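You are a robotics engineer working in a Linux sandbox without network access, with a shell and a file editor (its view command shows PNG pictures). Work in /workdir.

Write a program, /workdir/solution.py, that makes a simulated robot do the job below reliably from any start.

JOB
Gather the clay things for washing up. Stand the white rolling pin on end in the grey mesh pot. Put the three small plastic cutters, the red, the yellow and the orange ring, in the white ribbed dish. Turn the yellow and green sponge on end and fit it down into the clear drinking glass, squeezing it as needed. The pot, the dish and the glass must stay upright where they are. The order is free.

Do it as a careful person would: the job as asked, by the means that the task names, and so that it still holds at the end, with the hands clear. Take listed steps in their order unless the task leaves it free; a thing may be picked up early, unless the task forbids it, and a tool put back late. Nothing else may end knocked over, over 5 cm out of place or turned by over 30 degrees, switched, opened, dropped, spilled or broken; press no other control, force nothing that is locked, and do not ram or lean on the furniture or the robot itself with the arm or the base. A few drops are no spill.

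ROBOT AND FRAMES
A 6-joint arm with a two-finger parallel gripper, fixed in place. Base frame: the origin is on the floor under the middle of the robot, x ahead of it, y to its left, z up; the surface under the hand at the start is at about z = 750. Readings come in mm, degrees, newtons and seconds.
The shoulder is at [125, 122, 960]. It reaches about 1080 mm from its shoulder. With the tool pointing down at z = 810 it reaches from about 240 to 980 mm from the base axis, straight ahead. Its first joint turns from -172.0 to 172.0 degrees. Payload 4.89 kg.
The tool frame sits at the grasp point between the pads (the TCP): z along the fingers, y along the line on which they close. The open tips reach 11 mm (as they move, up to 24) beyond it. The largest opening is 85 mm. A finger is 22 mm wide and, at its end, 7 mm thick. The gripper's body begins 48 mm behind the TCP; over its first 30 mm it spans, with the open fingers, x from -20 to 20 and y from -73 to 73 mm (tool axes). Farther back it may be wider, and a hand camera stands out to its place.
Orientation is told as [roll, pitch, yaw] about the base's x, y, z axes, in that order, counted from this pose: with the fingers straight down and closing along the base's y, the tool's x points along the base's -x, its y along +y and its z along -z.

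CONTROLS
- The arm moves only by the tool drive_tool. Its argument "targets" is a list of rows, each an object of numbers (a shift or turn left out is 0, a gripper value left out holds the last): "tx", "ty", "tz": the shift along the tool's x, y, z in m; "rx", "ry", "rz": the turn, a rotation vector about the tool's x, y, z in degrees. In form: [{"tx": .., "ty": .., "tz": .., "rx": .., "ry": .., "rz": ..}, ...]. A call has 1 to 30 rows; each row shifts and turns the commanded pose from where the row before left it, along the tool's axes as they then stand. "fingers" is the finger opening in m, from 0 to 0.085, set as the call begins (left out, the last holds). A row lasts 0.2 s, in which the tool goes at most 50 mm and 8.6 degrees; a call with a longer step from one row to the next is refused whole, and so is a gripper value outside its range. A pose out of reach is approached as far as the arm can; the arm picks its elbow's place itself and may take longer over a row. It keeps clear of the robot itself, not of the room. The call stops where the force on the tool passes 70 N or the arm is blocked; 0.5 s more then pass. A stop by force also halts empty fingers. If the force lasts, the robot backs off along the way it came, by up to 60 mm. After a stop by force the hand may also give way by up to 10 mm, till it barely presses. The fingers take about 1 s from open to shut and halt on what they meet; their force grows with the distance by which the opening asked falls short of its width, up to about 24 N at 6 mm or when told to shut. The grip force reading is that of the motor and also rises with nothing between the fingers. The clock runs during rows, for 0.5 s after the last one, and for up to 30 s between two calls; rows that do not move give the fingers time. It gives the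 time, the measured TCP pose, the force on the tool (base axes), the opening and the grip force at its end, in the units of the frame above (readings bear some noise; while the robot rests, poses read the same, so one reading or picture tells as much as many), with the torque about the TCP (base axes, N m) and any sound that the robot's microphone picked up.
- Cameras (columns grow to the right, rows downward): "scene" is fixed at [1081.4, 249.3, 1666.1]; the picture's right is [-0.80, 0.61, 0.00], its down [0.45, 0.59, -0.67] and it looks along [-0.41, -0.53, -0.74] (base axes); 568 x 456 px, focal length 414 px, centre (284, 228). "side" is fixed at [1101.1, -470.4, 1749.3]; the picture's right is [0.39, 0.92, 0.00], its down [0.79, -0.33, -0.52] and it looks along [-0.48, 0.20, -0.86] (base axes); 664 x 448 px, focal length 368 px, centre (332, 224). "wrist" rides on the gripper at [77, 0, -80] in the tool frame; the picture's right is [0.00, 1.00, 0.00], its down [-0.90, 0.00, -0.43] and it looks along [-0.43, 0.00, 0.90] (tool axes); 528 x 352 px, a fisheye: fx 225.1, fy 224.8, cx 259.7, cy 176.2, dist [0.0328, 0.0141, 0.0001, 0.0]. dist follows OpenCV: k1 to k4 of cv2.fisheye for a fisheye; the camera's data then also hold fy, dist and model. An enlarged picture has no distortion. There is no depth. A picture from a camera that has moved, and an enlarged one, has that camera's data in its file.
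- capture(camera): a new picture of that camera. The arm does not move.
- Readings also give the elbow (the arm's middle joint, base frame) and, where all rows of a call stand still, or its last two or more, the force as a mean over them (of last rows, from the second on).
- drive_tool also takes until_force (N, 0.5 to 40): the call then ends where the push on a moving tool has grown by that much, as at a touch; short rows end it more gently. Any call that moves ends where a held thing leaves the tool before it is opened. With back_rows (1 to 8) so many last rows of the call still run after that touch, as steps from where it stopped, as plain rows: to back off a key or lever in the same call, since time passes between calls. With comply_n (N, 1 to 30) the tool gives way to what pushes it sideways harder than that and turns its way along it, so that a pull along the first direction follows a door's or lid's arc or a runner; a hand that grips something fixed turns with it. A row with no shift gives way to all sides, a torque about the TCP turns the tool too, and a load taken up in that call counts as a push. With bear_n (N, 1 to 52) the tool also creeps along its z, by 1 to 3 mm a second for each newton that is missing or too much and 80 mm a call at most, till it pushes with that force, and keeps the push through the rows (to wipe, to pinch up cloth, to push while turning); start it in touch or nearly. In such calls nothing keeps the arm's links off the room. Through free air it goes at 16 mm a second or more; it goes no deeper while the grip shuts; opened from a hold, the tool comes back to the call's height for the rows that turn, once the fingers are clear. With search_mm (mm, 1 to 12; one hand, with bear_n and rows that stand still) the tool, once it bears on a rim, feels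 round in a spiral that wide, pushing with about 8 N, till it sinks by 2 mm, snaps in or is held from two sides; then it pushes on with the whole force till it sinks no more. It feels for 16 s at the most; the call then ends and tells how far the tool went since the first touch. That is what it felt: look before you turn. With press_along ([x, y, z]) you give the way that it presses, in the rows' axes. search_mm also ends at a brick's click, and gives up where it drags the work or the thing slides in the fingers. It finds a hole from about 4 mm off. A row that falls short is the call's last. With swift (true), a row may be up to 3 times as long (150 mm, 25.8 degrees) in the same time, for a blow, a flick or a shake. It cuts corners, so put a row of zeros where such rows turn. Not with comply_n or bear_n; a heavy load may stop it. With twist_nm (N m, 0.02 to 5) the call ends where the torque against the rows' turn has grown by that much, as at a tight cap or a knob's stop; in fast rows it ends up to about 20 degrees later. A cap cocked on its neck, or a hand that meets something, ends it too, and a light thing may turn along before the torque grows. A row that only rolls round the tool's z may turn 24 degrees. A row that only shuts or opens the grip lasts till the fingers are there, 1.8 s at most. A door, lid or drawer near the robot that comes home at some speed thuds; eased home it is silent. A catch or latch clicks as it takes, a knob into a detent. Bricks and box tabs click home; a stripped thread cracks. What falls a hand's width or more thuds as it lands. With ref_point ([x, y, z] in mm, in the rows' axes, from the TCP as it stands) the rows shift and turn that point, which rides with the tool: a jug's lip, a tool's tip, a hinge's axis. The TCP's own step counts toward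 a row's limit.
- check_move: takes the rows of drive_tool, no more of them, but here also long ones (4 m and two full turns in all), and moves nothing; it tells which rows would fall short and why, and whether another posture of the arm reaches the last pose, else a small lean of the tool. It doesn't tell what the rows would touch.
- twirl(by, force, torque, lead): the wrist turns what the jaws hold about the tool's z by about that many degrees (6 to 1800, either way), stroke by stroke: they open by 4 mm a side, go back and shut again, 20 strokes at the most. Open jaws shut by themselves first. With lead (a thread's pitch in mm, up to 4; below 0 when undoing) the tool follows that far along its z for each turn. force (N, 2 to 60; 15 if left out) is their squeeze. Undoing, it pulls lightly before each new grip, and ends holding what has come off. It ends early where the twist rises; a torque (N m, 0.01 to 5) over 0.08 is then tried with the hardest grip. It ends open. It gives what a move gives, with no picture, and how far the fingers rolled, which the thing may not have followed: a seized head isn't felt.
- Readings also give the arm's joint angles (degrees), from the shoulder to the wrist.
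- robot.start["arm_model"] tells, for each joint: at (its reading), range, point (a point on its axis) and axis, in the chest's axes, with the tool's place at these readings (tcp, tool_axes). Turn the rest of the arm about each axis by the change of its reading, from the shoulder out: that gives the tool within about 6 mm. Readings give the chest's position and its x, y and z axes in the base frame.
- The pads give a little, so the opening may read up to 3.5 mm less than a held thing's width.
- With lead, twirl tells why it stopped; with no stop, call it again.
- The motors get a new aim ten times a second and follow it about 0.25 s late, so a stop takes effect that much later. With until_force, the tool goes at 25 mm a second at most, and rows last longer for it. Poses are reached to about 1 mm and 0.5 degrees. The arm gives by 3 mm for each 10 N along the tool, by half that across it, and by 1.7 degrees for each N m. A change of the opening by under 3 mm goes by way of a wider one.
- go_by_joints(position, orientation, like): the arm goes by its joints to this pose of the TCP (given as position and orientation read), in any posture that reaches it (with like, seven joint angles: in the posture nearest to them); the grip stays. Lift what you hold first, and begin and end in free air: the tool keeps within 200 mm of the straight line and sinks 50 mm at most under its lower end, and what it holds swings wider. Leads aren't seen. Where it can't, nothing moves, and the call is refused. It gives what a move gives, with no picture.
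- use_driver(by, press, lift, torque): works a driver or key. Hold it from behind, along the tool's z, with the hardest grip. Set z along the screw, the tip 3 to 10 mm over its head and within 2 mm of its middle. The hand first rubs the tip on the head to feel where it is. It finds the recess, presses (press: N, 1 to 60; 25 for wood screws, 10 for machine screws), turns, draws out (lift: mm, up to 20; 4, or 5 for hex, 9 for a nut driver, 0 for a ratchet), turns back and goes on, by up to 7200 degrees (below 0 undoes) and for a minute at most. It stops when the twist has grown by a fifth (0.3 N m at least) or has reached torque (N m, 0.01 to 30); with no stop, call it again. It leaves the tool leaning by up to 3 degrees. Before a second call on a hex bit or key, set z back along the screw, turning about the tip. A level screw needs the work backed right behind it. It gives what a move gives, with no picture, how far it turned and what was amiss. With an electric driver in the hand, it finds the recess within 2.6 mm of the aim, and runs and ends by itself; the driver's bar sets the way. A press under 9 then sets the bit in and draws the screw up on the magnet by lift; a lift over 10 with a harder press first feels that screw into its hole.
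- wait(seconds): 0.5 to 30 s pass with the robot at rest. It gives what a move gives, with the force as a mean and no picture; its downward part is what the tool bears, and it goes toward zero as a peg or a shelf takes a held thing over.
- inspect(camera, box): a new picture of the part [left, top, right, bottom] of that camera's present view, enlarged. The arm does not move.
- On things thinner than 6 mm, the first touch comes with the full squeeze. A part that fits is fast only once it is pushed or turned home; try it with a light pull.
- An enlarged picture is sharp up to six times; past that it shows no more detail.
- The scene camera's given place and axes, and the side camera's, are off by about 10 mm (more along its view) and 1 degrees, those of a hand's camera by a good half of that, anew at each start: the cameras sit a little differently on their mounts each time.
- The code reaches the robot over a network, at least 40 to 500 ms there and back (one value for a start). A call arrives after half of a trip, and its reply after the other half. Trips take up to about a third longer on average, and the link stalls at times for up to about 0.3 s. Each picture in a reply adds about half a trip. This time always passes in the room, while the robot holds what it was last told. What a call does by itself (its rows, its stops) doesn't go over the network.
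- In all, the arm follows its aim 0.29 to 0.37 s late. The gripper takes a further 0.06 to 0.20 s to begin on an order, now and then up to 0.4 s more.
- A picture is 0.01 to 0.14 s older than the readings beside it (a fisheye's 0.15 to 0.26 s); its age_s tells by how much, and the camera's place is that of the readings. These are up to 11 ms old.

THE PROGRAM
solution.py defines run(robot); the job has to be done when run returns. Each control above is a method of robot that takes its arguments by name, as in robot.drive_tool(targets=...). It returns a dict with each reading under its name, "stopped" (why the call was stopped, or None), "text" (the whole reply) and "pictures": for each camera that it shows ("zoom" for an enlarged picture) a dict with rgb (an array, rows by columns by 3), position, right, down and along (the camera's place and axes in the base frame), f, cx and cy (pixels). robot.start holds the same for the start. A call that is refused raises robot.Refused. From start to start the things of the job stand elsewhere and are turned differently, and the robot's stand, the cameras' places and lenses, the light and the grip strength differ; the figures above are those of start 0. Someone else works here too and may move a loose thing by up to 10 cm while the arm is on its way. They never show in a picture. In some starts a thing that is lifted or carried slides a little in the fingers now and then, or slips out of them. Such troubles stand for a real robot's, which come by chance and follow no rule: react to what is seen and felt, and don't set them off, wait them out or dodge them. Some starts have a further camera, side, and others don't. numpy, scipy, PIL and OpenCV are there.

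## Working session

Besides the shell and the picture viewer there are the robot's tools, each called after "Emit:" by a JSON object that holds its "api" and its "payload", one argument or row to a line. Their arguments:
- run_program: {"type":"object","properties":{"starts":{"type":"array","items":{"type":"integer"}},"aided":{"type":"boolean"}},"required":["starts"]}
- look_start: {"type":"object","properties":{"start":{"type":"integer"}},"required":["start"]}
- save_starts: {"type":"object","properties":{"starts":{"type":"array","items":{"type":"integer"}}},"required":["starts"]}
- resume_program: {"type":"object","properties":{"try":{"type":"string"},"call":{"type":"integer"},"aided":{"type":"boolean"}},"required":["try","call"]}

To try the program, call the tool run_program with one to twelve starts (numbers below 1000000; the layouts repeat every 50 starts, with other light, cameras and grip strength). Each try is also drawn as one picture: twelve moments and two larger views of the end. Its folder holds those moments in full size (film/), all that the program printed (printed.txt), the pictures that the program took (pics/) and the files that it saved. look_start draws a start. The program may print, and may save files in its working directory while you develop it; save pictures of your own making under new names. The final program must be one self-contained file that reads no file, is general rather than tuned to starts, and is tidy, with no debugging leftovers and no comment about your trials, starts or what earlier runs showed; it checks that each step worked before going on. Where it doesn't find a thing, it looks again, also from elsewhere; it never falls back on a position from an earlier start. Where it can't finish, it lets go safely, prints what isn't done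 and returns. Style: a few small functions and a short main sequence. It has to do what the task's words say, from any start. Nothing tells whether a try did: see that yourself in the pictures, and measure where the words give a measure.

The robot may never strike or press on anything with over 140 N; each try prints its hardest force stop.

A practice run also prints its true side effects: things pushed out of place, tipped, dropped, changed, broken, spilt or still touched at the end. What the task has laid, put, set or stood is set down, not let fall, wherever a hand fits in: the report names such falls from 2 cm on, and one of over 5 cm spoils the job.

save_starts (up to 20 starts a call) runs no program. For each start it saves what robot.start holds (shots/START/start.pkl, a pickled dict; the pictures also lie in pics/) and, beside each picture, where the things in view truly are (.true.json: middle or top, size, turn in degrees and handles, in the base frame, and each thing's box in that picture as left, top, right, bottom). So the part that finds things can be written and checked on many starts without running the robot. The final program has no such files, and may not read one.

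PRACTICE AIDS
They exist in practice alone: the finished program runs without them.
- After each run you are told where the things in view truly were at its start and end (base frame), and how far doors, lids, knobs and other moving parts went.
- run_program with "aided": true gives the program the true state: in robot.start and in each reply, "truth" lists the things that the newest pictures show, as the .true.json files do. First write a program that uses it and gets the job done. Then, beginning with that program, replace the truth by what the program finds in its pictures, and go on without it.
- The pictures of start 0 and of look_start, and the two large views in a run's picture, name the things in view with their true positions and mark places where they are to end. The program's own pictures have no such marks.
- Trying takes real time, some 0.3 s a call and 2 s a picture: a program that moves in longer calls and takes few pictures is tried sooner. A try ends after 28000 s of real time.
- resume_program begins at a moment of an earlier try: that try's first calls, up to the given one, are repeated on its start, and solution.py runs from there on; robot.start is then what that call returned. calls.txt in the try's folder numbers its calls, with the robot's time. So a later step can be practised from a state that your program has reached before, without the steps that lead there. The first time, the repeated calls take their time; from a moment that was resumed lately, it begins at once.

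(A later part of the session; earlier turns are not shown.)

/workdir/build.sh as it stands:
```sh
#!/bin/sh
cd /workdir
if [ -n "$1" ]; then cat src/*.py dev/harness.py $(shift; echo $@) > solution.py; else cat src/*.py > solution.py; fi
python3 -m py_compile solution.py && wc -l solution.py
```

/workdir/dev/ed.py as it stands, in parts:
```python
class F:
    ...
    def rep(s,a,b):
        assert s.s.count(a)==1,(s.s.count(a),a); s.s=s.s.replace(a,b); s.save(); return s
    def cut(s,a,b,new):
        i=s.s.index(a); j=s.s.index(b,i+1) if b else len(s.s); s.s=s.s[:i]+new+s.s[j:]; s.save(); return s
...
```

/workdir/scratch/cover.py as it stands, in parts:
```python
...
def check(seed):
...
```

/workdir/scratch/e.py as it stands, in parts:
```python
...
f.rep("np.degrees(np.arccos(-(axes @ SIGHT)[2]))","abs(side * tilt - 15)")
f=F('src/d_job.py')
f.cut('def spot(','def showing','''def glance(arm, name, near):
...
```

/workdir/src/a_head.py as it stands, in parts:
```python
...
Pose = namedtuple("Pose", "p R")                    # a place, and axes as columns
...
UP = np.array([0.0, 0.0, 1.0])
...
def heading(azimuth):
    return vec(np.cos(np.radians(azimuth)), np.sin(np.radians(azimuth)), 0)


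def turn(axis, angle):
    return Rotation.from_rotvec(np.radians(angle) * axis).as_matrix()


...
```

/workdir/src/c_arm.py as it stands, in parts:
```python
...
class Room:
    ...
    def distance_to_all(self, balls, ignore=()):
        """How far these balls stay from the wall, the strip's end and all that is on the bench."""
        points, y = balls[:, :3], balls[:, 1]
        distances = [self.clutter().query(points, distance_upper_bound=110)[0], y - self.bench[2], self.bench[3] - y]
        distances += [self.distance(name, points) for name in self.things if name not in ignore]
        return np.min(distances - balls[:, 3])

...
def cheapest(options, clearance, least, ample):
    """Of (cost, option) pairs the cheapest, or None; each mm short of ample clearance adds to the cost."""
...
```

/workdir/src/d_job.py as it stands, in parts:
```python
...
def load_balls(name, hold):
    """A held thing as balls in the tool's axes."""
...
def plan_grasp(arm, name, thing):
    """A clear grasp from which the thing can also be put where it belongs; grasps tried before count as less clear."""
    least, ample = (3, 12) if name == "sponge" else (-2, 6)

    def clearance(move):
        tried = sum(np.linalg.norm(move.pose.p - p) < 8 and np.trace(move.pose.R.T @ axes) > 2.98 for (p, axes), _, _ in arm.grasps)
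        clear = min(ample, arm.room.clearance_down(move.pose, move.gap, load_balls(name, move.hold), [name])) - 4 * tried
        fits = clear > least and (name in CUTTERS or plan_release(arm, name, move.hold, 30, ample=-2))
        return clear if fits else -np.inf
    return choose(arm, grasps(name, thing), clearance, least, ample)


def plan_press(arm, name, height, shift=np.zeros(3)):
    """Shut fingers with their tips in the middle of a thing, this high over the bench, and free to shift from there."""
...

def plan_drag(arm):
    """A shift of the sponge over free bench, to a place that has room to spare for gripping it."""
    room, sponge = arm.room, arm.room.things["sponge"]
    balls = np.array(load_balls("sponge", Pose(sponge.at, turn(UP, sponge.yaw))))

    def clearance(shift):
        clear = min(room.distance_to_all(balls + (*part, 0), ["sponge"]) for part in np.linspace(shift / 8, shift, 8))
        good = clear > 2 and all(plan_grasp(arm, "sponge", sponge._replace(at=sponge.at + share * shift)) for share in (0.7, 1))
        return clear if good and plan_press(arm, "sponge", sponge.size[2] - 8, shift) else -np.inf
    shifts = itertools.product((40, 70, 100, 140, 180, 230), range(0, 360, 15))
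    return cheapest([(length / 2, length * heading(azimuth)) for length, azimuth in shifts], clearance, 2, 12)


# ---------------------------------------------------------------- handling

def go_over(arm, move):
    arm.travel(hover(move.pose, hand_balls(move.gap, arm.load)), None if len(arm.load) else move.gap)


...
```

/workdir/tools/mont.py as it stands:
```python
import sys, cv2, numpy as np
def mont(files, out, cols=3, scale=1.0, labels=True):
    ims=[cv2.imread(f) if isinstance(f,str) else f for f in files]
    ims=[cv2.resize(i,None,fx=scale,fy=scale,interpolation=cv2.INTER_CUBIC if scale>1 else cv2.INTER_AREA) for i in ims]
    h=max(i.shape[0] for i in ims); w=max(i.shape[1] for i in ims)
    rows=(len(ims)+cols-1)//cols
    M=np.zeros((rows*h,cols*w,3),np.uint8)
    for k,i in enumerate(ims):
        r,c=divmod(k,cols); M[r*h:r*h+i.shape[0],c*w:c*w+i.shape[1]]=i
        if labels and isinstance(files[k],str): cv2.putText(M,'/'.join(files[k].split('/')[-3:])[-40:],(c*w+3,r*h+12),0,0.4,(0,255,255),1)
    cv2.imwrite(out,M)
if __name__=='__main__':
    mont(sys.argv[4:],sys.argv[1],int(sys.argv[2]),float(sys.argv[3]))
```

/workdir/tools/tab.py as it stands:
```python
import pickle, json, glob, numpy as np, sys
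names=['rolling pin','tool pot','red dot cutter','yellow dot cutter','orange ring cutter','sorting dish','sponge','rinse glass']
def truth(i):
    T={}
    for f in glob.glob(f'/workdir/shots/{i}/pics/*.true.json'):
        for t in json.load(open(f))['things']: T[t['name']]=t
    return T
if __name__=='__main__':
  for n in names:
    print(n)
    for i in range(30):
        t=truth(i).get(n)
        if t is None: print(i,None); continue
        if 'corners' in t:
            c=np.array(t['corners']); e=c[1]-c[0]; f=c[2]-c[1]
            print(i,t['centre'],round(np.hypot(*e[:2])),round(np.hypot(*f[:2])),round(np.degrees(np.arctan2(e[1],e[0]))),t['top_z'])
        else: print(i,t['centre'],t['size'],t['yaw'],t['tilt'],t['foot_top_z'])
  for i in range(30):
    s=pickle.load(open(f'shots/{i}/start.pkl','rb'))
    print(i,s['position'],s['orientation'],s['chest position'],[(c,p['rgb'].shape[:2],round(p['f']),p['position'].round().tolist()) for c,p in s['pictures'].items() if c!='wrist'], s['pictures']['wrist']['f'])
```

```bash
cd /workdir && cat scratch/cover.py; cat dev/lib.py; cat dev/harness.py; cat tools/lg; cat dev/ed.py
```

```text
exec(open('/workdir/dev/lib.py').read())
from multiprocessing import Pool
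def static():
    c='/workdir/scratch/static2.npy'
    if not os.path.exists(c):
        P=[]
        for run in ('017_start1','017_start14','015_start5','017_start12'):
            a=replay(run,30); P.append(a.room.clutter().data-offset(int(run.split('start')[1])))
        keep=np.sum([cKDTree(Q).query(P[0])[0]<5 for Q in P[1:]],axis=0)>=2
        np.save(c,P[0][keep])
    return np.load(c)
S=static(); TS=[(truth(i),offset(i)) for i in range(30)]; tree=cKDTree(S[:,:2])
def layout(seed):
    rng=np.random.default_rng(seed)
    while True:
        off=vec(rng.choice([0,50,100,150]),rng.choice([-200,-50,-50,0,0,0,50,50,100]),0); r=Room(); r.points=S+off; r.bench=(258+off[0],1113+off[0],-600+off[1],450+off[1])
        def pos(n,j,idx=None):
            while True:
                T,o=TS[rng.choice(idx or range(30))]
                if NAMES[n] in T: return vec(*T[NAMES[n]]['centre'])-o+off+vec(*rng.normal(0,j,2),0)
        for n in VESSELS: r.things[n]=Find(1,vec(*pos(n,4 if n=='pot' else 15)[:2],TABLE+VESSELS[n].height),0,None)
        r.things['pin']=Find(1,vec(469,-459,764)+off,41,PIN)
        r.things['sponge']=Find(1,pos('sponge',20),rng.uniform(0,180),SPONGE)
        r.things['orange']=Find(1,vec(*pos('orange',6,[1,2,9] if seed%2 else None)[:2],757),rng.uniform(0,180),(19,18,13))
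        r.things['red']=Find(1,vec(474,-293,757)+off,90,(18.5,14.5,13)); r.things['yellow']=Find(1,vec(481,-316,757)+off,165,(16,15,13))
        t=r.things; sb=np.array(load_balls('sponge',Pose(t['sponge'].at,turn(UP,t['sponge'].yaw))))
        ok=all(np.hypot(*(t[n].at-SHOULDER)[:2])<1040 for n in t) and np.linalg.norm((t['dish'].at-t['glass'].at)[:2])>115
        ok=ok and all(tree.query(t[n].at[:2]-off[:2])[0]>VESSELS[n].radius+12 for n in ('dish','glass')) and tree.query(sb[:,:2]-off[:2])[0].min()>16+15
        ok=ok and all(np.hypot(*(sb[:,:2]-t[n].at[:2]).T).min()>VESSELS[n].radius+16+20 for n in VESSELS) and np.linalg.norm((t['pot'].at-t['orange'].at)[:2])>64 and r.distance('pin',t['orange'].at[None])[0]>24 and tree.query(t['orange'].at[:2]-off[:2])[0]>18
        if ok: return Arm(Fake,r),off
def check(seed):
    a,off=layout(seed); r=a.room; t=r.things; bad=[]; info=[]
    for n in CUTTERS:
        g=plan_grasp(a,n,t[n])
        if not g: bad.append(n); continue
        if n=='orange': info.append(f"ring {r.clearance_down(g.pose,g.gap,ignore=[n]):.0f}")
        del t[n]; m=plan_release(a,n,g.hold,17 if n=='orange' else 13)
        if not m: bad.append('rel '+n); continue
        p=m.pose.p+m.pose.R@g.hold.p; r.note(n,Find(0,vec(*p[:2],757),0,(14,14,14)))
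    if not plan_grasp(a,'sponge',t['sponge']):
        d=plan_drag(a); info.append('drag')
        if d is None: bad.append('sponge')
    if not plan_press(a,'glass',96): bad.append('press')
    if not plan_grasp(a,'pin',t['pin']): bad.append('pin')
    return seed,bad,info
if __name__=='__main__':
    with Pool(os.cpu_count()) as p: R=p.map(check,range(int(sys.argv[1])),1)
    for s,b,i in R:
        if b: a,off=layout(s); print(s,b,off,{n:np.round(a.room.things[n].at-off)[:2].tolist() for n in ('pot','orange','dish','glass','sponge')},round(a.room.things['sponge'].yaw))
    print('bad',sum(bool(b) for _,b,_ in R),'drag',sum('drag' in i for _,_,i in R),'ring',sorted(int(i[0].split()[1]) for _,_,i in R if i and i[0]!='drag')[:60])
import sys,pickle,time,glob,os
sys.path.insert(0,'/workdir/tools')
from mont import mont
from tab import truth
for _f in sorted(glob.glob('/workdir/src/*.py')): exec(compile(open(_f).read(),_f,'exec'))
NAMES={'pin':'rolling pin','pot':'tool pot','red':'red dot cutter','yellow':'yellow dot cutter','orange':'orange ring cutter','dish':'sorting dish','sponge':'sponge','glass':'rinse glass'}
def offset(i): return np.array(truth(i%50)['rolling pin']['centre'])-[469,-459,764]
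def load(run):
    D=pickle.load(open(f'/workdir/runs/{run}/log.pkl','rb')); D['views']=[View(l['picture'],l['hand'],D['mount'],D['cast']) for l in D['log']]; return D
def bgr(v): return v.picture['rgb'][...,::-1].copy()
def hullpic(points,lim,base=None,s=1):
    im=np.zeros((lim[1]-lim[0],lim[3]-lim[2],3),'u1') if base is None else base
    p=points[(points[:,0]>lim[0])&(points[:,0]<lim[1]-2)&(points[:,1]>lim[2])&(points[:,1]<lim[3]-2)]; p=p[np.argsort(p[:,2])]
    c=cv2.applyColorMap(np.uint8((p[:,2:]-750)*3),cv2.COLORMAP_TURBO)[:,0]
    for d in (0,1): im[(p[:,0]-lim[0]).astype(int)+d,(p[:,1]-lim[2]).astype(int)]=c
    return im
def mosaic(V,lim,h=0):
    g=Grid(lim,1); return np.dstack([fuse(V,g.at_height(h),[v.picture['rgb'][...,k] for v in V]) for k in (2,1,0)]).astype('u1')
class Fake:
    start={'position':[600,-200,1120],'orientation':[0,0,0],'finger_gap':20}
def static_points():
    c='/workdir/scratch/static.npy'
    if not os.path.exists(c):
        D=load('015_start5'); r=Room(); r.start_map(D['views'][1:9])
        for v in D['views'][9:]: r.carve(v)
        for k,t in D['things'].items():
            if k in VESSELS: r.note(k,Find(*t))
        np.save(c,r.clutter().data-offset(5))
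    return np.load(c)
def fake(i):
    T=truth(i); off=offset(i); r=Room(); r.points=static_points()+off; r.bench=(265+off[0],1115+off[0],-600+off[1],450+off[1])
    for n in VESSELS: r.note(n,Find(1,vec(*T[NAMES[n]]['centre'][:2],TABLE+VESSELS[n].height),0,None))
    sp=T['sponge']; c=np.array(sp['corners']); e=max((c[1]-c[0],c[2]-c[1]),key=np.linalg.norm)
    r.note('sponge',Find(1,vec(*sp['centre']),np.degrees(np.arctan2(e[1],e[0]))%180,SPONGE))
    r.note('pin',Find(1,vec(*T['rolling pin']['centre']),41,PIN))
    return Arm(Fake,r)
tilt_of=lambda m: None if m is None else round(np.degrees(np.arccos(-m.pose.R[2,2])))
def replay(run,upto=None):
    """Arm with the Room as the run had it after view number upto (things from the truth)."""
    D=load(run); V=D['views']; r=Room(); r.start_map(V[1:9])
    for v,l in list(zip(V,D['log']))[9:]:
        if upto is not None and l['n']>upto: break
        if 'dist' in v.picture: r.carve(v)
        last=l
    T=last['truth']
    for n in VESSELS: r.note(n,Find(1,vec(*T[NAMES[n]]['centre'][:2],TABLE+VESSELS[n].height),0,None))
    sp=T['sponge']; c=np.array(sp['corners']); e=max((c[1]-c[0],c[2]-c[1]),key=np.linalg.norm)
    r.note('sponge',Find(1,vec(*sp['centre']),np.degrees(np.arctan2(e[1],e[0]))%180,SPONGE))
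    r.note('pin',Find(1,vec(*T['rolling pin']['centre']),41,PIN))
    for n,s in (('red',(18,14,13)),('yellow',(16,14,13)),('orange',(18,18,13))):
        if NAMES[n] in T: r.note(n,Find(1,vec(*T[NAMES[n]]['centre'][:2],757),0,s))
    a=Arm(Fake,r); a.D=D; return a
def why(r,pose,gap,ignore):
    top=hover(pose,hand_balls(gap)); best=(np.inf,)
    for p in np.linspace(pose.p,top.p,6):
        q=Pose(p,pose.R); hb=hand_balls(gap); balls=np.vstack([placed(hb,q),forward(joints(q))[1]]); P=balls[:,:3]
        d,k=r.clutter().query(P); ds={'clutter':d,'wall':P[:,1]-r.bench[2],'end':r.bench[3]-P[:,1],**{n:r.distance(n,P) for n in r.things if n not in ignore}}
        for n,x in ds.items():
            x=x-balls[:,3]; j=x.argmin()
            if x[j]<best[0]: best=(round(x[j],1),n,'up',round(p[2]-pose.p[2]),'ball',np.round(hb[j]).tolist() if j<len(hb) else f'arm{j-len(hb)}',np.round(r.clutter().data[k[j]]).tolist() if n=='clutter' else '')
    return best
def best_grasps(a,name,n=4,thing=None):
    r=a.room; thing=thing or r.things[name]
    L=sorted([(r.clearance_down(m.pose,m.gap,ignore=[name]),c,m) for c,m in grasps(name,thing)],key=lambda x:-x[0])
    for cl,c,m in L[:n]:
        if cl>-1e9: print('   ',name,round(cl,1),'cost',round(c),'tilt',tilt_of(m),'z',np.round(m.pose.R[:,2],2),'x',np.round(m.pose.R[:,0],2),why(r,m.pose,m.gap,[name]))
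def moment(run,pat):
    import re
    n=0
    for line in open(f'/workdir/runs/{run}/log.txt'):
        m=re.match(r'(\d+) ',line)
        if m: n=int(m[1])
        if pat in line: return n


# ======== dev harness
import pickle, time, traceback
NAMES={'pin':'rolling pin','pot':'tool pot','red':'red dot cutter','yellow':'yellow dot cutter','orange':'orange ring cutter','dish':'sorting dish','sponge':'sponge','glass':'rinse glass'}
LOG=[]; TRUTH={}; STATE={}
def say(*a):
    with open('log.txt','a') as f: print(*a,file=f)
def inhand(r):
    a=STATE.get('arm')
    if not a or not len(a.load) or 'position' not in r: return
    R=Rotation.from_euler("xyz", r["orientation"], degrees=True).as_matrix()*(-1,1,-1); h=a.grasps[-1].hold
    for t in r.get('truth') or []:
        if t['name'] in [NAMES[n] for n in GOALS] and np.linalg.norm(np.subtract(t['centre'],r['position']))<70 and (t['name'] in('sponge','rolling pin'))==(len(a.load)>1):
            d=(np.subtract(t['centre'],r['position'])@R-h.p); ax=None
            if t['name']=='sponge':
                c=np.array(t['corners']); ax=unit(max((c[1]-c[0],c[2]-c[1]),key=np.linalg.norm))
            if t['name']=='rolling pin':
                s_=np.clip((t['foot_top_z'][1]-t['foot_top_z'][0]),28,226.7); e=np.arcsin(s_/226.7)-np.arctan2(28,225); ax=None; extra=f'elev {np.degrees(e):.0f} vs {abs(np.degrees(np.arcsin((R@h.R)[2,0]))):.0f}'
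            else: extra='' if ax is None else f'ax {np.round(ax@R@h.R,2)}'
            if np.linalg.norm(d-STATE.get('d',1e3))>2.5 or t['name'] in('sponge','rolling pin'): say('      inhand',t['name'],np.round(d@h.R,1),extra); STATE['d']=d
class Spy:
    def __init__(s,robot):
        s.robot=robot; s.start=robot.start; s.Refused=robot.Refused; s.n=0; s.t=time.process_time(); s.seen(robot.start)
    def seen(s,r):
        for t in r.get('truth') or []:
            old=TRUTH.get(t['name']); TRUTH[t['name']]=t
            if t['name'] in NAMES.values() and (old is None or np.linalg.norm(np.subtract(old['centre'],t['centre']))>3):
                say('      truth',t['name'],t['centre'],t.get('yaw'),t.get('tilt'),t.get('foot_top_z',t.get('top_z')))
    def __getattr__(s,k):
        def f(**kw):
            cpu=time.process_time()-s.t
            r=getattr(s.robot,k)(**kw); s.n+=1; s.t=time.process_time()
            o={a:b for a,b in kw.items() if a!='targets'}
            if k=='drive_tool':
                say(s.n,f"t{r['clock']} cpu{cpu:.1f} rows{len(kw['targets'])}",o or '',r['position'],np.round(r['orientation']).astype(int).tolist(),'F',r['ft_force'],'gap',r['finger_gap'],r['finger_force'],(r['stopped'] or '')[:70],'SHORT' if 'out of reach' in r['text'] else '',r.get('sound') or '')
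            else: say(s.n,k,o,f'cpu{cpu:.1f}')
            STATE['n']=s.n; s.seen(r); inhand(r); return r
        return f
_view=Arm.view
def view(self,*a,**k):
    v=_view(self,*a,**k); LOG.append(dict(n=STATE['n'],picture=v.picture,hand=v.hand,tool=self.measured(),gap=self.gap,truth=dict(TRUTH),load=self.load,tag=STATE.get('tag'))); STATE['arm']=self; return v
Arm.view=view
def brief(x):
    if isinstance(x,Find): return f'Find({x.score:.2f} {np.round(x.at,1)} y{x.yaw:.0f} {None if x.size is None else np.round(x.size,1)})'
    if isinstance(x,Pose): return f'Pose({np.round(x.p,1)} z{np.round(x.R[:,2],2)} x{np.round(x.R[:,0],2)})'
    if isinstance(x,(list,tuple)): return '['+' '.join(brief(y) for y in x[:3])+']'
    if isinstance(x,(int,np.integer)): return str(x)
    if isinstance(x,np.ndarray): return str(np.round(x,1)) if x.size<8 else 'array'
    if isinstance(x,(float,np.floating)): return f'{x:.2f}'
    return str(x) if isinstance(x,(str,int,bool,np.bool_,type(None))) else '_'
def traced(name):
    if name not in globals(): return
    g=globals()[name]
    def f(*a,**k):
        STATE['tag']=(name,[x for x in a if isinstance(x,str)])
        try:
            STATE['depth']=STATE.get('depth',0)+name.startswith('plan')
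            try: r=g(*a,**k)
            finally: STATE['depth']-=name.startswith('plan')
        except Trouble as e:
            say('  !!',name,[x for x in a if isinstance(x,str)],e); raise
        say('  >>',name,*[x for x in a if isinstance(x,str)],'=',brief(r),brief(a[0].room.things.get(a[1])) if name=='spot' else '') if not (name.startswith('plan') and STATE.get('depth')) else 0; return r
    globals()[name]=f
for _n in 'find_bench calibrate colour_cast plan_grasp plan_release showing in_hand is_in is_held press_home draw_nearer plan_drag put_away spot glance stays line_up lower travel'.split(): traced(_n)
_run=run
def run(robot):
    try: _run(Spy(robot))
    except Exception: traceback.print_exc(); say(traceback.format_exc())
    a=STATE.get('arm')
    if a: pickle.dump(dict(log=LOG,truth=TRUTH,mount=a.mount,cast=a.cast,bench=a.room.bench,things={k:tuple(v) for k,v in a.room.things.items()}) if not [l.update(tool=tuple(l['tool'])) for l in LOG] is None else 0,open('log.pkl','wb'))
#!/bin/sh
# lg run from-pattern to-pattern
grep -v " capture \| inspect " /workdir/runs/$1/log.txt | awk -v a="$2" -v b="$3" '$0~a{p=1} p{print} p&&$0~b&&b!=""{exit}' | sed 's/stopped in row/STOP/; s/the force on the tool changed by as much as was aske/force/; s/Pose(\[[^]]*\] z\[[^]]*\] x\[[^]]*\])\]$/../' | cut -c1-${W:-170}
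class F:
    def __init__(s,p): s.p='/workdir/'+p; s.s=open(s.p).read()
    def rep(s,a,b):
        assert s.s.count(a)==1,(s.s.count(a),a); s.s=s.s.replace(a,b); s.save(); return s
    def cut(s,a,b,new):
        i=s.s.index(a); j=s.s.index(b,i+1) if b else len(s.s); s.s=s.s[:i]+new+s.s[j:]; s.save(); return s
    def save(s): open(s.p,'w').write(s.s)
```

View /workdir/start0/pics/000_scene.png

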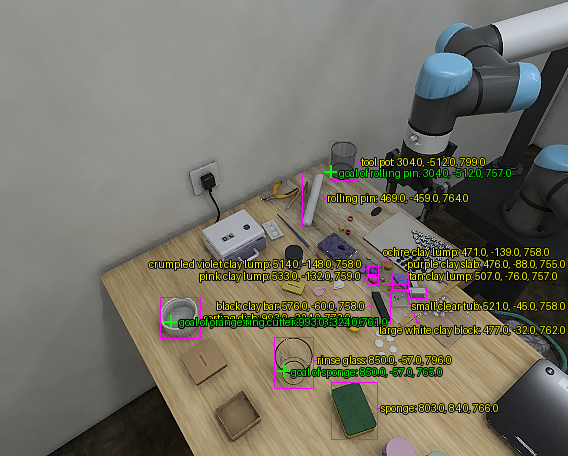

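```bash
cd /workdir && python3 - <<'E'
exec(open('dev/ed.py').read())
F('src/d_job.py').cut('def plan_drag(arm):','# ---------------------------------------------------------------- handling','''def plan_drag(arm):
    """A shift of the sponge over free bench to where it can be gripped, if possible even when it lags behind."""
    room, sponge = arm.room, arm.room.things["sponge"]
    balls = np.array(load_balls("sponge", Pose(sponge.at, turn(UP, sponge.yaw))))

    def grippable(shift):
        return plan_grasp(arm, "sponge", sponge._replace(at=sponge.at + shift))

    def clearance(shift):
        clear = min(room.distance_to_all(balls + (*part, 0), ["sponge"]) for part in np.linspace(shift / 8, shift, 8))
        if clear > 2 and grippable(shift) and plan_press(arm, "sponge", sponge.size[2] - 8, shift):
            return clear if grippable(0.7 * shift) else min(clear, 3)
        return -np.inf
    shifts = itertools.product(range(40, 241, 25), range(0, 360, 15))
    return cheapest([(length / 2, length * heading(azimuth)) for length, azimuth in shifts], clearance, 2, 12)


''')
E
cat > scratch/c2.py <<'E'
exec(open('/workdir/scratch/cover.py').read().split("if __name__")[0])
for s in map(int,sys.argv[1:]):
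    t=time.time(); print(check(s), round(time.time()-t))
E
OMP_NUM_THREADS=1 timeout 500 python3 scratch/c2.py 9 33 52 2
```

```text
(9, [], ['ring 7', 'drag']) 11
(33, [], ['ring 3', 'drag']) 13
(52, [], ['ring 13', 'drag']) 12
(2, ['orange'], []) 5
```

```bash
cd /workdir && python3 - <<'E'
exec(open('dev/ed.py').read())
F('src/d_job.py').rep('least, ample = (3, 12) if name == "sponge" else (-2, 6)','least, ample = (3, 12) if name == "sponge" else (-4, 6)')
E
OMP_NUM_THREADS=1 timeout 500 python3 scratch/c2.py 2; ./build.sh dev
```

```text
(2, [], ['ring -2']) 7
1016 solution.py
```

Emit:
{"api": "run_program", "payload": {
  "starts": [12,28,4,9,25,23],
  "aided": true
}}

```text
start 12: the program ran to its end; ended at 47 s after 20 calls; force stops 0; side effects: none; picture: runs/020_start12/film.png
truly, at the start (base frame, mm): rolling pin middle [619.0, -459.0, 764.0], turned 41.0 degrees; tool pot middle [469.0, -503.0, 799.0], turned 174.0 degrees; red dot cutter middle [624.0, -293.0, 756.0], turned -90.0 degrees; sorting dish middle [1025.0, -77.0, 773.0], turned 50.0 degrees; yellow dot cutter middle [631.0, -316.0, 756.0], turned -105.0 degrees; orange ring cutter middle [541.0, -309.0, 755.0], turned -159.0 degrees; sponge middle [1059.0, 67.0, 766.0]; rinse glass middle [886.0, -47.0, 796.0], turned -85.0 degrees; cream clay bead middle [577.0, 41.0, 753.0], turned -80.0 degrees; pink clay bead middle [579.0, 28.0, 753.0], turned -105.0 degrees; cream clay bead middle [591.0, 36.0, 753.0], turned -20.0 degrees; cream clay bead middle [593.0, 50.0, 753.0], turned -40.0 degrees; pink clay bead middle [593.0, 19.0, 753.0], turned -138.0 degrees; cream clay bead middle [601.0, 29.0, 753.0], turned 10.0 degrees; pink clay bead middle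 [604.0, 42.0, 753.0], turned -80.0 degrees; large white clay block middle [627.0, -32.0, 762.0]
truly, at the end (base frame, mm): rolling pin middle [619.0, -459.0, 764.0], turned 41.0 degrees; tool pot middle [469.0, -503.0, 799.0], turned 174.0 degrees; red dot cutter middle [624.0, -293.0, 756.0], turned -90.0 degrees; sorting dish middle [1025.0, -77.0, 773.0], turned 50.0 degrees; yellow dot cutter middle [631.0, -316.0, 756.0], turned -105.0 degrees; orange ring cutter middle [541.0, -309.0, 755.0], turned -159.0 degrees; sponge middle [1059.0, 67.0, 766.0]; rinse glass middle [886.0, -47.0, 796.0], turned -85.0 degrees; daisy charm middle [455.0, -144.0, 758.0], turned -90.0 degrees; daisy charm middle [449.0, -127.0, 758.0], turned -90.0 degrees; daisy charm middle [464.0, -162.0, 758.0], turned -90.0 degrees; daisy charm middle [472.0, -145.0, 758.0], turned -90.0 degrees; daisy charm middle [467.0, -128.0, 758.0], turned -90.0 degrees; daisy charm middle [458.0, -111.0, 758.0], turned -90.0 degrees; two-flower charm middle [482.0, -164.0, 758.0], turned -150.0 degrees; daisy charm middle [471.0, -179.0, 758.0], turned -90.0 degrees
truly, parts that move: UV lamp start key slides from 0 (shut) to 2 (open) mm: -0 at the start, -0 to -0 on the way, -0 at the end; UV lamp drawer slides from 0 (shut) to 85 (open) mm: 0 at the start, 0 to 0 on the way, 0 at the end
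Traceback (most recent call last):
  File "solution.py", line 1013, in run
    try: _run(Spy(robot))
         ~~~~^^^^^^^^^^^^
  File "solution.py", line 941, in run
    if any(attempt(take_stock, arm) for _ in range(3)):
       ~~~^^^^^^^^^^^^^^^^^^^^^^^^^^^^^^^^^^^^^^^^^^^^
  File "solution.py", line 941, in <genexpr>
    if any(attempt(take_stock, arm) for _ in range(3)):
           ~~~~~~~^^^^^^^^^^^^^^^^^
  File "solution.py", line 908, in attempt
    return step(*args)
  File "solution.py", line 920, in take_stock
    locate(arm, name)
    ~~~~~~^^^^^^^^^^^
  File "solution.py", line 639, in locate
    if any(spot(arm, name, guess.at) for guess in [room.things[name]] * (name in room.things) + room.guesses[name]):
                                                   ~~~~~~~~~~~^^^^^^
KeyError: 'pot'

start 28: the program ran to its end; ended at 60 s after 22 calls; force stops 0; side effects: none; picture: runs/020_start28/film.png
truly, at the start (base frame, mm): rolling pin middle [619.0, -409.0, 764.0], turned 41.0 degrees; tool pot middle [469.0, -484.0, 799.0], turned -1.0 degrees; red dot cutter middle [624.0, -243.0, 756.0], turned -90.0 degrees; sorting dish middle [1022.0, -10.0, 773.0], turned -151.0 degrees; yellow dot cutter middle [631.0, -266.0, 756.0], turned -105.0 degrees; orange ring cutter middle [578.0, -235.0, 755.0], turned 80.0 degrees; sponge middle [1040.0, 306.0, 766.0]; rinse glass middle [781.0, 168.0, 796.0], turned -67.0 degrees; clay scale tare button middle [554.0, 330.0, 769.0], slid to -0.0 (shut 0.0, open 2.0); sheeter thickness dial middle [590.0, 553.0, 855.0], turned to 0.0 degrees (shut 0.0, open 100.0); clay scale middle [640.0, 385.0, 759.0], turned -90.0 degrees; clear bead tray middle [626.0, 111.0, 753.0], turned -90.0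 degrees; daisy charm middle [456.0, -26.0, 758.0], turned -90.0 degrees; daisy charm middle [474.0, -26.0, 758.0], turned -90.0 degrees; daisy charm middle [491.0, -23.0, 758.0], turned -90.0 degrees; daisy charm middle [441.0, -37.0, 758.0], turned -90.0 degrees
truly, at the end (base frame, mm): rolling pin middle [619.0, -409.0, 764.0], turned 41.0 degrees; tool pot middle [469.0, -484.0, 799.0], turned -1.0 degrees; sorting dish middle [1022.0, -10.0, 773.0], turned -151.0 degrees; sponge middle [1040.0, 306.0, 766.0]; rinse glass middle [781.0, 168.0, 796.0], turned -67.0 degrees; ball stylus middle [620.0, -453.0, 755.0], turned 41.0 degrees; oval steel scraper middle [495.0, -301.0, 752.0], turned 8.0 degrees; needle tool middle [656.0, -455.0, 754.0], turned 25.0 degrees; black clay patty middle [496.0, -257.0, 753.0]; chain-nose pliers middle [686.0, -490.0, 756.0], turned -90.0 degrees; pliers handle middle [684.0, -522.0, 756.0], turned to -0.0 degrees (shut 0.0, open 14.0); resin brush middle [745.0, -320.0, 755.0], turned 88.0 degrees; wrapped purple clay block middle [692.0, -211.0, 760.0], turned -86.0 degrees; white cabochon mould middle [792.0, -385.0, 754.0], turned -99.0 degrees; baking tile middle [514.0, -111.0, 753.0], turned -90.0 degrees; resin jar lid middle [815.0, -250.0, 801.0], turned -98.0 degrees
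truly, parts that move: clay scale tare button slides from 0 (shut) to 2 (open) mm: -0 at the start, -0 to -0 on the way, -0 at the end; sheeter thickness dial turns from 0 (shut) to 100 (open) degrees: 0 at the start, 0 to 0 on the way, 0 at the end; UV lamp drawer slides from 0 (shut) to 85 (open) mm: 0 at the start, 0 to 0 on the way, 0 at the end; UV lamp start key slides from 0 (shut) to 2 (open) mm: -0 at the start, -0 to -0 on the way, -0 at the end; pliers handle turns from 0 (shut) to 14 (open) degrees: -0 at the start, -0 to -0 on the way, -0 at the end
Traceback (most recent call last):
  File "solution.py", line 1013, in run
    try: _run(Spy(robot))
         ~~~~^^^^^^^^^^^^
  File "solution.py", line 941, in run
    if any(attempt(take_stock, arm) for _ in range(3)):
       ~~~^^^^^^^^^^^^^^^^^^^^^^^^^^^^^^^^^^^^^^^^^^^^
  File "solution.py", line 941, in <genexpr>
    if any(attempt(take_stock, arm) for _ in range(3)):
           ~~~~~~~^^^^^^^^^^^^^^^^^
  File "solution.py", line 908, in attempt
    return step(*args)
  File "solution.py", line 920, in take_stock
    locate(arm, name)
    ~~~~~~^^^^^^^^^^^
  File "solution.py", line 639, in locate
    if any(spot(arm, name, guess.at) for guess in [room.things[name]] * (name in room.things) + room.guesses[name]):
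                                                   ~~~~~~~~~~~^^^^^^
KeyError: 'glass'

start 4: the program ran to its end; ended at 346 s after 152 calls; force stops 0; side effects: none; picture: runs/020_start4/film.png
truly, at the start (base frame, mm): rolling pin middle [519.0, -509.0, 764.0], turned 41.0 degrees; tool pot middle [360.0, -560.0, 799.0], turned 174.0 degrees; red dot cutter middle [524.0, -343.0, 756.0], turned -90.0 degrees; sorting dish middle [1028.0, -355.0, 773.0], turned -172.0 degrees; yellow dot cutter middle [530.0, -366.0, 756.0], turned -105.0 degrees; orange ring cutter middle [481.0, -358.0, 755.0], turned -89.0 degrees; sponge middle [736.0, 98.0, 766.0]; rinse glass middle [943.0, -130.0, 796.0], turned 27.0 degrees; large white clay block middle [527.0, -82.0, 762.0]; black clay bar middle [626.0, -110.0, 758.0]; small clear tub middle [571.0, -95.0, 758.0], turned -125.0 degrees; tan clay lump middle [557.0, -126.0, 757.0]; pink clay lump middle [583.0, -182.0, 759.0]; purple clay slab middle [526.0, -138.0, 755.0]; small white clay block middle [511.0, -103.0, 756.0]; crumpled violet clay lump middle [564.0, -198.0, 758.0]
truly, at the end (base frame, mm): rolling pin middle [358.0, -559.0, 866.0], turned 19.0 degrees; tool pot middle [360.0, -560.0, 799.0], turned 174.0 degrees; red dot cutter middle [1048.0, -356.0, 764.0], turned 179.0 degrees; sorting dish middle [1028.0, -355.0, 773.0], turned -172.0 degrees; yellow dot cutter middle [1022.0, -356.0, 765.0], turned 179.0 degrees; orange ring cutter middle [1038.0, -369.0, 766.0], turned 150.0 degrees; sponge middle [943.0, -141.0, 847.0]; rinse glass middle [943.0, -135.0, 796.0], turned 18.0 degrees; gift box middle [1050.0, -100.0, 763.0], turned -90.0 degrees; bead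 jar lid middle [850.0, 152.0, 816.0], turned -98.0 degrees; yellow clay lump middle [715.0, -115.0, 757.0]; gift box lid middle [1050.0, -250.0, 756.0], turned -90.0 degrees; baked white round middle [713.0, -19.0, 751.0], turned -90.0 degrees; baked white round middle [696.0, -44.0, 751.0], turned -90.0 degrees; bead jar middle [850.0, 152.0, 784.0], turned -98.0 degrees; pink baked pendant middle [706.0, -189.0, 752.0], turned -50.0 degrees
truly, parts that move: UV lamp start key slides from 0 (shut) to 2 (open) mm: -0 at the start, -0 to -0 on the way, -0 at the end; UV lamp drawer slides from 0 (shut) to 85 (open) mm: 0 at the start, 0 to 0 on the way, 0 at the end; pliers handle turns from 0 (shut) to 14 (open) degrees: -0 at the start, -0 to -0 on the way, -0 at the end
trouble: a pose is out of reach
trouble: a pose is out of reach
trouble: a pose is out of reach
trouble: there is no room to shift the sponge
trouble: a pose is out of reach
trouble: a pose is out of reach
trouble: a pose is out of reach
not done: the sponge is not in the glass

start 9: the program ran to its end; ended at 43 s after 20 calls; force stops 0; side effects: none; picture: runs/020_start9/film.png
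truly, at the start (base frame, mm): rolling pin middle [569.0, -409.0, 764.0], turned 41.0 degrees; tool pot middle [430.0, -410.0, 799.0], turned -90.0 degrees; red dot cutter middle [574.0, -243.0, 756.0], turned -90.0 degrees; sorting dish middle [913.0, -137.0, 773.0], turned 178.0 degrees; yellow dot cutter middle [581.0, -266.0, 756.0], turned -105.0 degrees; orange ring cutter middle [451.0, -475.0, 755.0], turned -156.0 degrees; sponge middle [938.0, 94.0, 766.0]; rinse glass middle [708.0, 150.0, 796.0], turned -108.0 degrees; dark purple clay offcut middle [636.0, -203.0, 775.0]; ochre clay lump middle [571.0, -89.0, 758.0]; crumpled violet clay lump middle [614.0, -98.0, 758.0]; oblong lilac clay lump middle [630.0, -123.0, 756.0]; pink clay lump middle [633.0, -82.0, 759.0]; purple clay slab middle [576.0, -38.0, 755.0]; two-flower charm middle [451.0, -81.0, 758.0], turned -100.0 degrees; two-flower charm middle [459.0, -65.0, 758.0], turned -90.0 degrees
truly, at the end (base frame, mm): rolling pin middle [569.0, -409.0, 764.0], turned 41.0 degrees; tool pot middle [430.0, -410.0, 799.0], turned -90.0 degrees; red dot cutter middle [574.0, -243.0, 756.0], turned -90.0 degrees; sorting dish middle [913.0, -137.0, 773.0], turned 178.0 degrees; yellow dot cutter middle [581.0, -266.0, 756.0], turned -105.0 degrees; orange ring cutter middle [451.0, -475.0, 755.0], turned -156.0 degrees; sponge middle [938.0, 94.0, 766.0]; rinse glass middle [708.0, 150.0, 796.0], turned -108.0 degrees; two-flower charm middle [451.0, -81.0, 758.0], turned -100.0 degrees; two-flower charm middle [440.0, -98.0, 758.0], turned -60.0 degrees; daisy charm middle [434.0, -80.0, 758.0], turned -90.0 degrees; daisy charm middle [442.0, -65.0, 758.0], turned -90.0 degrees; two-flower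 charm middle [459.0, -65.0, 758.0], turned -90.0 degrees; daisy charm middle [422.0, -95.0, 758.0], turned -90.0 degrees; two-flower charm middle [432.0, -114.0, 758.0], turned -150.0 degrees; daisy charm middle [417.0, -78.0, 758.0], turned -90.0 degrees
truly, parts that move: UV lamp start key slides from 0 (shut) to 2 (open) mm: -0 at the start, -0 to -0 on the way, -0 at the end; UV lamp drawer slides from 0 (shut) to 85 (open) mm: 0 at the start, 0 to 0 on the way, 0 at the end
Traceback (most recent call last):
  File "solution.py", line 1013, in run
    try: _run(Spy(robot))
         ~~~~^^^^^^^^^^^^
  File "solution.py", line 941, in run
    if any(attempt(take_stock, arm) for _ in range(3)):
       ~~~^^^^^^^^^^^^^^^^^^^^^^^^^^^^^^^^^^^^^^^^^^^^
  File "solution.py", line 941, in <genexpr>
    if any(attempt(take_stock, arm) for _ in range(3)):
           ~~~~~~~^^^^^^^^^^^^^^^^^
  File "solution.py", line 908, in attempt
    return step(*args)
  File "solution.py", line 920, in take_stock
    locate(arm, name)
    ~~~~~~^^^^^^^^^^^
  File "solution.py", line 639, in locate
    if any(spot(arm, name, guess.at) for guess in [room.things[name]] * (name in room.things) + room.guesses[name]):
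                                                   ~~~~~~~~~~~^^^^^^
KeyError: 'pot'

start 25: the program ran to its end; ended at 348 s after 138 calls; force stops 0; side effects: none; picture: runs/020_start25/film.png
truly, at the start (base frame, mm): rolling pin middle [569.0, -459.0, 764.0], turned 41.0 degrees; tool pot middle [430.0, -460.0, 799.0], turned -90.0 degrees; red dot cutter middle [574.0, -293.0, 756.0], turned -90.0 degrees; sorting dish middle [984.0, -251.0, 773.0], turned -52.0 degrees; orange ring cutter middle [381.0, -295.0, 755.0], turned 6.0 degrees; sponge middle [1013.0, 209.0, 766.0]; rinse glass middle [1004.0, 54.0, 796.0], turned -84.0 degrees; black clay patty middle [446.0, -307.0, 753.0]; oval steel scraper middle [445.0, -351.0, 752.0], turned 8.0 degrees; daisy charm middle [421.0, -179.0, 758.0], turned -90.0 degrees; daisy charm middle [414.0, -162.0, 758.0], turned -90.0 degrees; two-flower charm middle [432.0, -164.0, 758.0], turned -150.0 degrees; daisy charm middle [405.0, -144.0, 758.0], turned -90.0 degrees; daisy charm middle [422.0, -145.0, 758.0], turned -90.0 degrees; daisy charm middle [399.0, -127.0, 758.0], turned -90.0 degrees; daisy charm middle [417.0, -128.0, 758.0], turned -90.0 degrees
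truly, at the end (base frame, mm): rolling pin middle [430.0, -461.0, 866.0], turned -168.0 degrees; tool pot middle [430.0, -460.0, 799.0], turned -90.0 degrees; red dot cutter middle [1000.0, -250.0, 764.0], turned 180.0 degrees; sorting dish middle [984.0, -251.0, 773.0], turned -52.0 degrees; yellow dot cutter middle [975.0, -250.0, 764.0], turned -86.0 degrees; orange ring cutter middle [994.0, -267.0, 763.0], turned 89.0 degrees; sponge middle [1005.0, 52.0, 826.0]; rinse glass middle [1004.0, 54.0, 796.0], turned -84.0 degrees; bead jar lid middle [900.0, 202.0, 816.0], turned -98.0 degrees; bead jar middle [900.0, 202.0, 784.0], turned -98.0 degrees; findings jar lid middle [855.0, 258.0, 801.0], turned -98.0 degrees; findings jar middle [855.0, 258.0, 776.0], turned -98.0 degrees; gift box middle [1100.0, -50.0, 763.0], turned -90.0 degrees; baked white round middle [763.0, 31.0, 751.0], turned -90.0 degrees; baked white round middle [746.0, 6.0, 751.0], turned -90.0 degrees; baked white round middle [731.0, 36.0, 751.0], turned -90.0 degrees
truly, parts that move: UV lamp start key slides from 0 (shut) to 2 (open) mm: -0 at the start, -0 to -0 on the way, -0 at the end; UV lamp drawer slides from 0 (shut) to 85 (open) mm: 0 at the start, 0 to 0 on the way, 0 at the end; pliers handle turns from 0 (shut) to 14 (open) degrees: -0 at the start, -0 to -0 on the way, -0 at the end; dial turns from 0 (shut) to 355 (open) degrees: 0 at the start, 0 to 0 on the way, 0 at the end
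trouble: a pose is out of reach
trouble: a pose is out of reach
trouble: a pose is out of reach
trouble: there is no room to shift the sponge
trouble: a pose is out of reach
trouble: a pose is out of reach
trouble: a pose is out of reach
not done: the sponge is not in the glass

start 23: the program ran to its end; ended at 44 s after 20 calls; force stops 0; side effects: none; picture: runs/020_start23/film.png
truly, at the start (base frame, mm): rolling pin middle [519.0, -459.0, 764.0], turned 41.0 degrees; tool pot middle [363.0, -455.0, 799.0], turned 107.0 degrees; sorting dish middle [915.0, -228.0, 773.0], turned 35.0 degrees; orange ring cutter middle [480.0, -334.0, 755.0], turned -6.0 degrees; sponge middle [1014.0, 123.0, 766.0]; rinse glass middle [912.0, -98.0, 796.0], turned -8.0 degrees; black clay patty middle [396.0, -307.0, 753.0]; oval steel scraper middle [395.0, -351.0, 752.0], turned 8.0 degrees; daisy charm middle [371.0, -179.0, 758.0], turned -90.0 degrees; daisy charm middle [364.0, -162.0, 758.0], turned -90.0 degrees; two-flower charm middle [382.0, -164.0, 758.0], turned -150.0 degrees
truly, at the end (base frame, mm): rolling pin middle [519.0, -459.0, 764.0], turned 41.0 degrees; tool pot middle [363.0, -455.0, 799.0], turned 107.0 degrees; red dot cutter middle [524.0, -293.0, 756.0], turned -90.0 degrees; sorting dish middle [915.0, -228.0, 773.0], turned 35.0 degrees; yellow dot cutter middle [531.0, -316.0, 756.0], turned -105.0 degrees; orange ring cutter middle [480.0, -334.0, 755.0], turned -6.0 degrees; sponge middle [1014.0, 123.0, 766.0]; rinse glass middle [912.0, -98.0, 796.0], turned -8.0 degrees; plain black clay disc middle [442.0, -130.0, 758.0]; plain black clay disc middle [470.0, -134.0, 758.0]; plain black clay disc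 middle [427.0, -128.0, 758.0]; plain black clay disc middle [456.0, -116.0, 758.0]; plain black clay disc middle [443.0, -115.0, 758.0]; plain black clay disc middle [429.0, -114.0, 758.0]; two-flower charm middle [401.0, -131.0, 758.0], turned -100.0 degrees; two-flower charm middle [409.0, -115.0, 758.0], turned -90.0 degrees
truly, parts that move: UV lamp start key slides from 0 (shut) to 2 (open) mm: -0 at the start, -0 to -0 on the way, -0 at the end; UV lamp drawer slides from 0 (shut) to 85 (open) mm: 0 at the start, 0 to 0 on the way, 0 at the end; pliers handle turns from 0 (shut) to 14 (open) degrees: -0 at the start, -0 to -0 on the way, -0 at the end
Traceback (most recent call last):
  File "solution.py", line 1013, in run
    try: _run(Spy(robot))
         ~~~~^^^^^^^^^^^^
  File "solution.py", line 941, in run
    if any(attempt(take_stock, arm) for _ in range(3)):
       ~~~^^^^^^^^^^^^^^^^^^^^^^^^^^^^^^^^^^^^^^^^^^^^
  File "solution.py", line 941, in <genexpr>
    if any(attempt(take_stock, arm) for _ in range(3)):
           ~~~~~~~^^^^^^^^^^^^^^^^^
  File "solution.py", line 908, in attempt
    return step(*args)
  File "solution.py", line 920, in take_stock
    locate(arm, name)
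    ~~~~~~^^^^^^^^^^^
  File "solution.py", line 639, in locate
    if any(spot(arm, name, guess.at) for guess in [room.things[name]] * (name in room.things) + room.guesses[name]):
                                                   ~~~~~~~~~~~^^^^^^
KeyError: 'pot'
```

```bash
cd /workdir && for s in 12 28 9 23; do echo == $s; grep -v "capture\|inspect" runs/020_start$s/log.txt | grep ">>\|!!" | cut -c1-200; done; echo; tools/lg 020_start4 "plan_release sponge" "press_home" | head -50
```

```text
== 12
  >> colour_cast = [-0.1  0.1] 
  >> find_bench = [414 1017 -594] 
  >> calibrate = [  6.2 -29.1 155.    0.5  -0.4   0.2] 
  >> find_bench = [408 1131 -516] 
== 28
  >> colour_cast = [0. 0.] 
  >> find_bench = [414 1068 -552] 
  >> calibrate = [ 0.9 -5.3 -0.4 -0.   0.3  0. ] 
  >> find_bench = [408 1257 -546] 
  >> glance pot = [Find(0.41 [ 468.5 -483.5  848. ] y0 None) Find(0.36 [ 335.  -351.5  848. ] y0 None) Find(0.24 [ 582.5 -371.   848. ] y0 None)] 
  >> spot pot = True Find(0.41 [ 468.5 -483.5  848. ] y0 None)
== 9
  >> colour_cast = [-0.  0.] 
  >> find_bench = [363 1020 -537] 
  >> calibrate = [  1.1 -26.  155.3  -0.5  -0.4  -0.2] 
  >> find_bench = [384 1098 -459] 
== 23
  >> colour_cast = [ 0. -0.] 
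  >> find_bench = [354 1098 -603] 
  >> calibrate = [ 0.5 -8.2  1.8  0.2  0.2  0.1] 
  >> find_bench = [315 1155 -597] 

  >> plan_release sponge = [Pose([ 936.5 -114.   872.8] z[ 0.26 -0.72 -0.64] x[-0.22  0.6  -0.77]) 70 Pose([10.   0.  31.3] z[-0.64  0.    0.77] x[ 0.77 -0.    0.64])] 
113 t249.1 cpu0.4 rows20  [937.0, -114.3, 952.6] [0, -50, -70] F [-0.1, 0.0, -0.3] gap 32.7 9.4   
      truth sponge [943.0, -132.0, 926.0] None None 975.0
      inhand sponge [-1.2 -0.4  1.1] ax [-0.   -1.   -0.02]
  >> glance glass = [Find(0.61 [ 943.  -131.5  842. ] y0 None) Find(0.23 [1078.  -52.  842.] y0 None) Find(0.23 [1021. -238.  842.] y0 None)] 
  >> stays glass = True 
115 t252.4 cpu0.2 rows7 {'until_force': 5} [937.6, -113.9, 899.3] [0, -50, -70] F [0.0, -0.3, 0.7] gap 32.7 9.2   
      truth sponge [944.0, -131.0, 872.0] None None 922.0
      inhand sponge [-0.5  0.2  0.7] ax [ 0.02 -1.   -0.03]
  >> glance glass = [Find(0.59 [ 943.  -131.5  842. ] y0 None) Find(0.23 [1045.  -239.5  842. ] y0 None) Find(0.20 [1097.5  -46.   842. ] y0 None)] 
  >> stays glass = True 
  >> line_up glass = [Pose([ 936.5 -114.   872.8] z[ 0.26 -0.72 -0.64] x[-0.22  0.6  -0.77]) 70 Pose([10.   0.  31.3] z[-0.64  0.    0.77] x[ 0.77 -0.    0.64])] 
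117 t254.9 cpu0.2 rows7 {'until_force': 5} [937.3, -114.4, 872.0] [0, -50, -70] F [0.5, 0.3, 0.3] gap 32.7 9.5   
      truth sponge [943.0, -131.0, 845.0] None None 895.0
      inhand sponge [-0.8 -0.3 -0. ] ax [ 0.02 -1.   -0.02]
  >> lower = -0.16 
  >> is_held sponge = True 
119 t256.7 cpu0.1 rows1 {'fingers': 0.07} [937.3, -114.3, 872.0] [0, -50, -70] F [-0.3, -0.8, -0.7] gap 70.4 0.2   
      truth sponge [942.0, -128.0, 847.0] None None 895.0
      inhand sponge [-2.8 -0.2 -3.1] ax [-0.88  0.01 -0.48]
120 t258.5 cpu0.0 rows5  [918.4, -64.5, 917.4] [0, -50, -70] F [-0.4, 0.0, 0.1] gap 70.4 0.0   
121 t263.1 cpu0.3 rows18  [915.9, -177.6, 942.9] [0, 15, -120] F [-0.4, -0.1, -0.7] gap 70.4 0.1   
      truth sponge [943.0, -141.0, 847.0] None None 897.0
      truth rinse glass [943.0, -135.0, 796.0] 18.0 0 [750.0, 842.0]
  >> glance glass = [Find(0.21 [ 943.  -137.5  842. ] y0 None) Find(0.15 [ 784.  -263.5  842. ] y0 None) Find(0.14 [ 947.5 -223.   842. ] y0 None)] 
  >> spot glass = False Find(0.63 [ 942.5 -130.5  842. ] y0 None)
  >> showing sponge = 2493.04 
  >> is_in sponge = True 
  !! press_home [] a pose is out of reach
```

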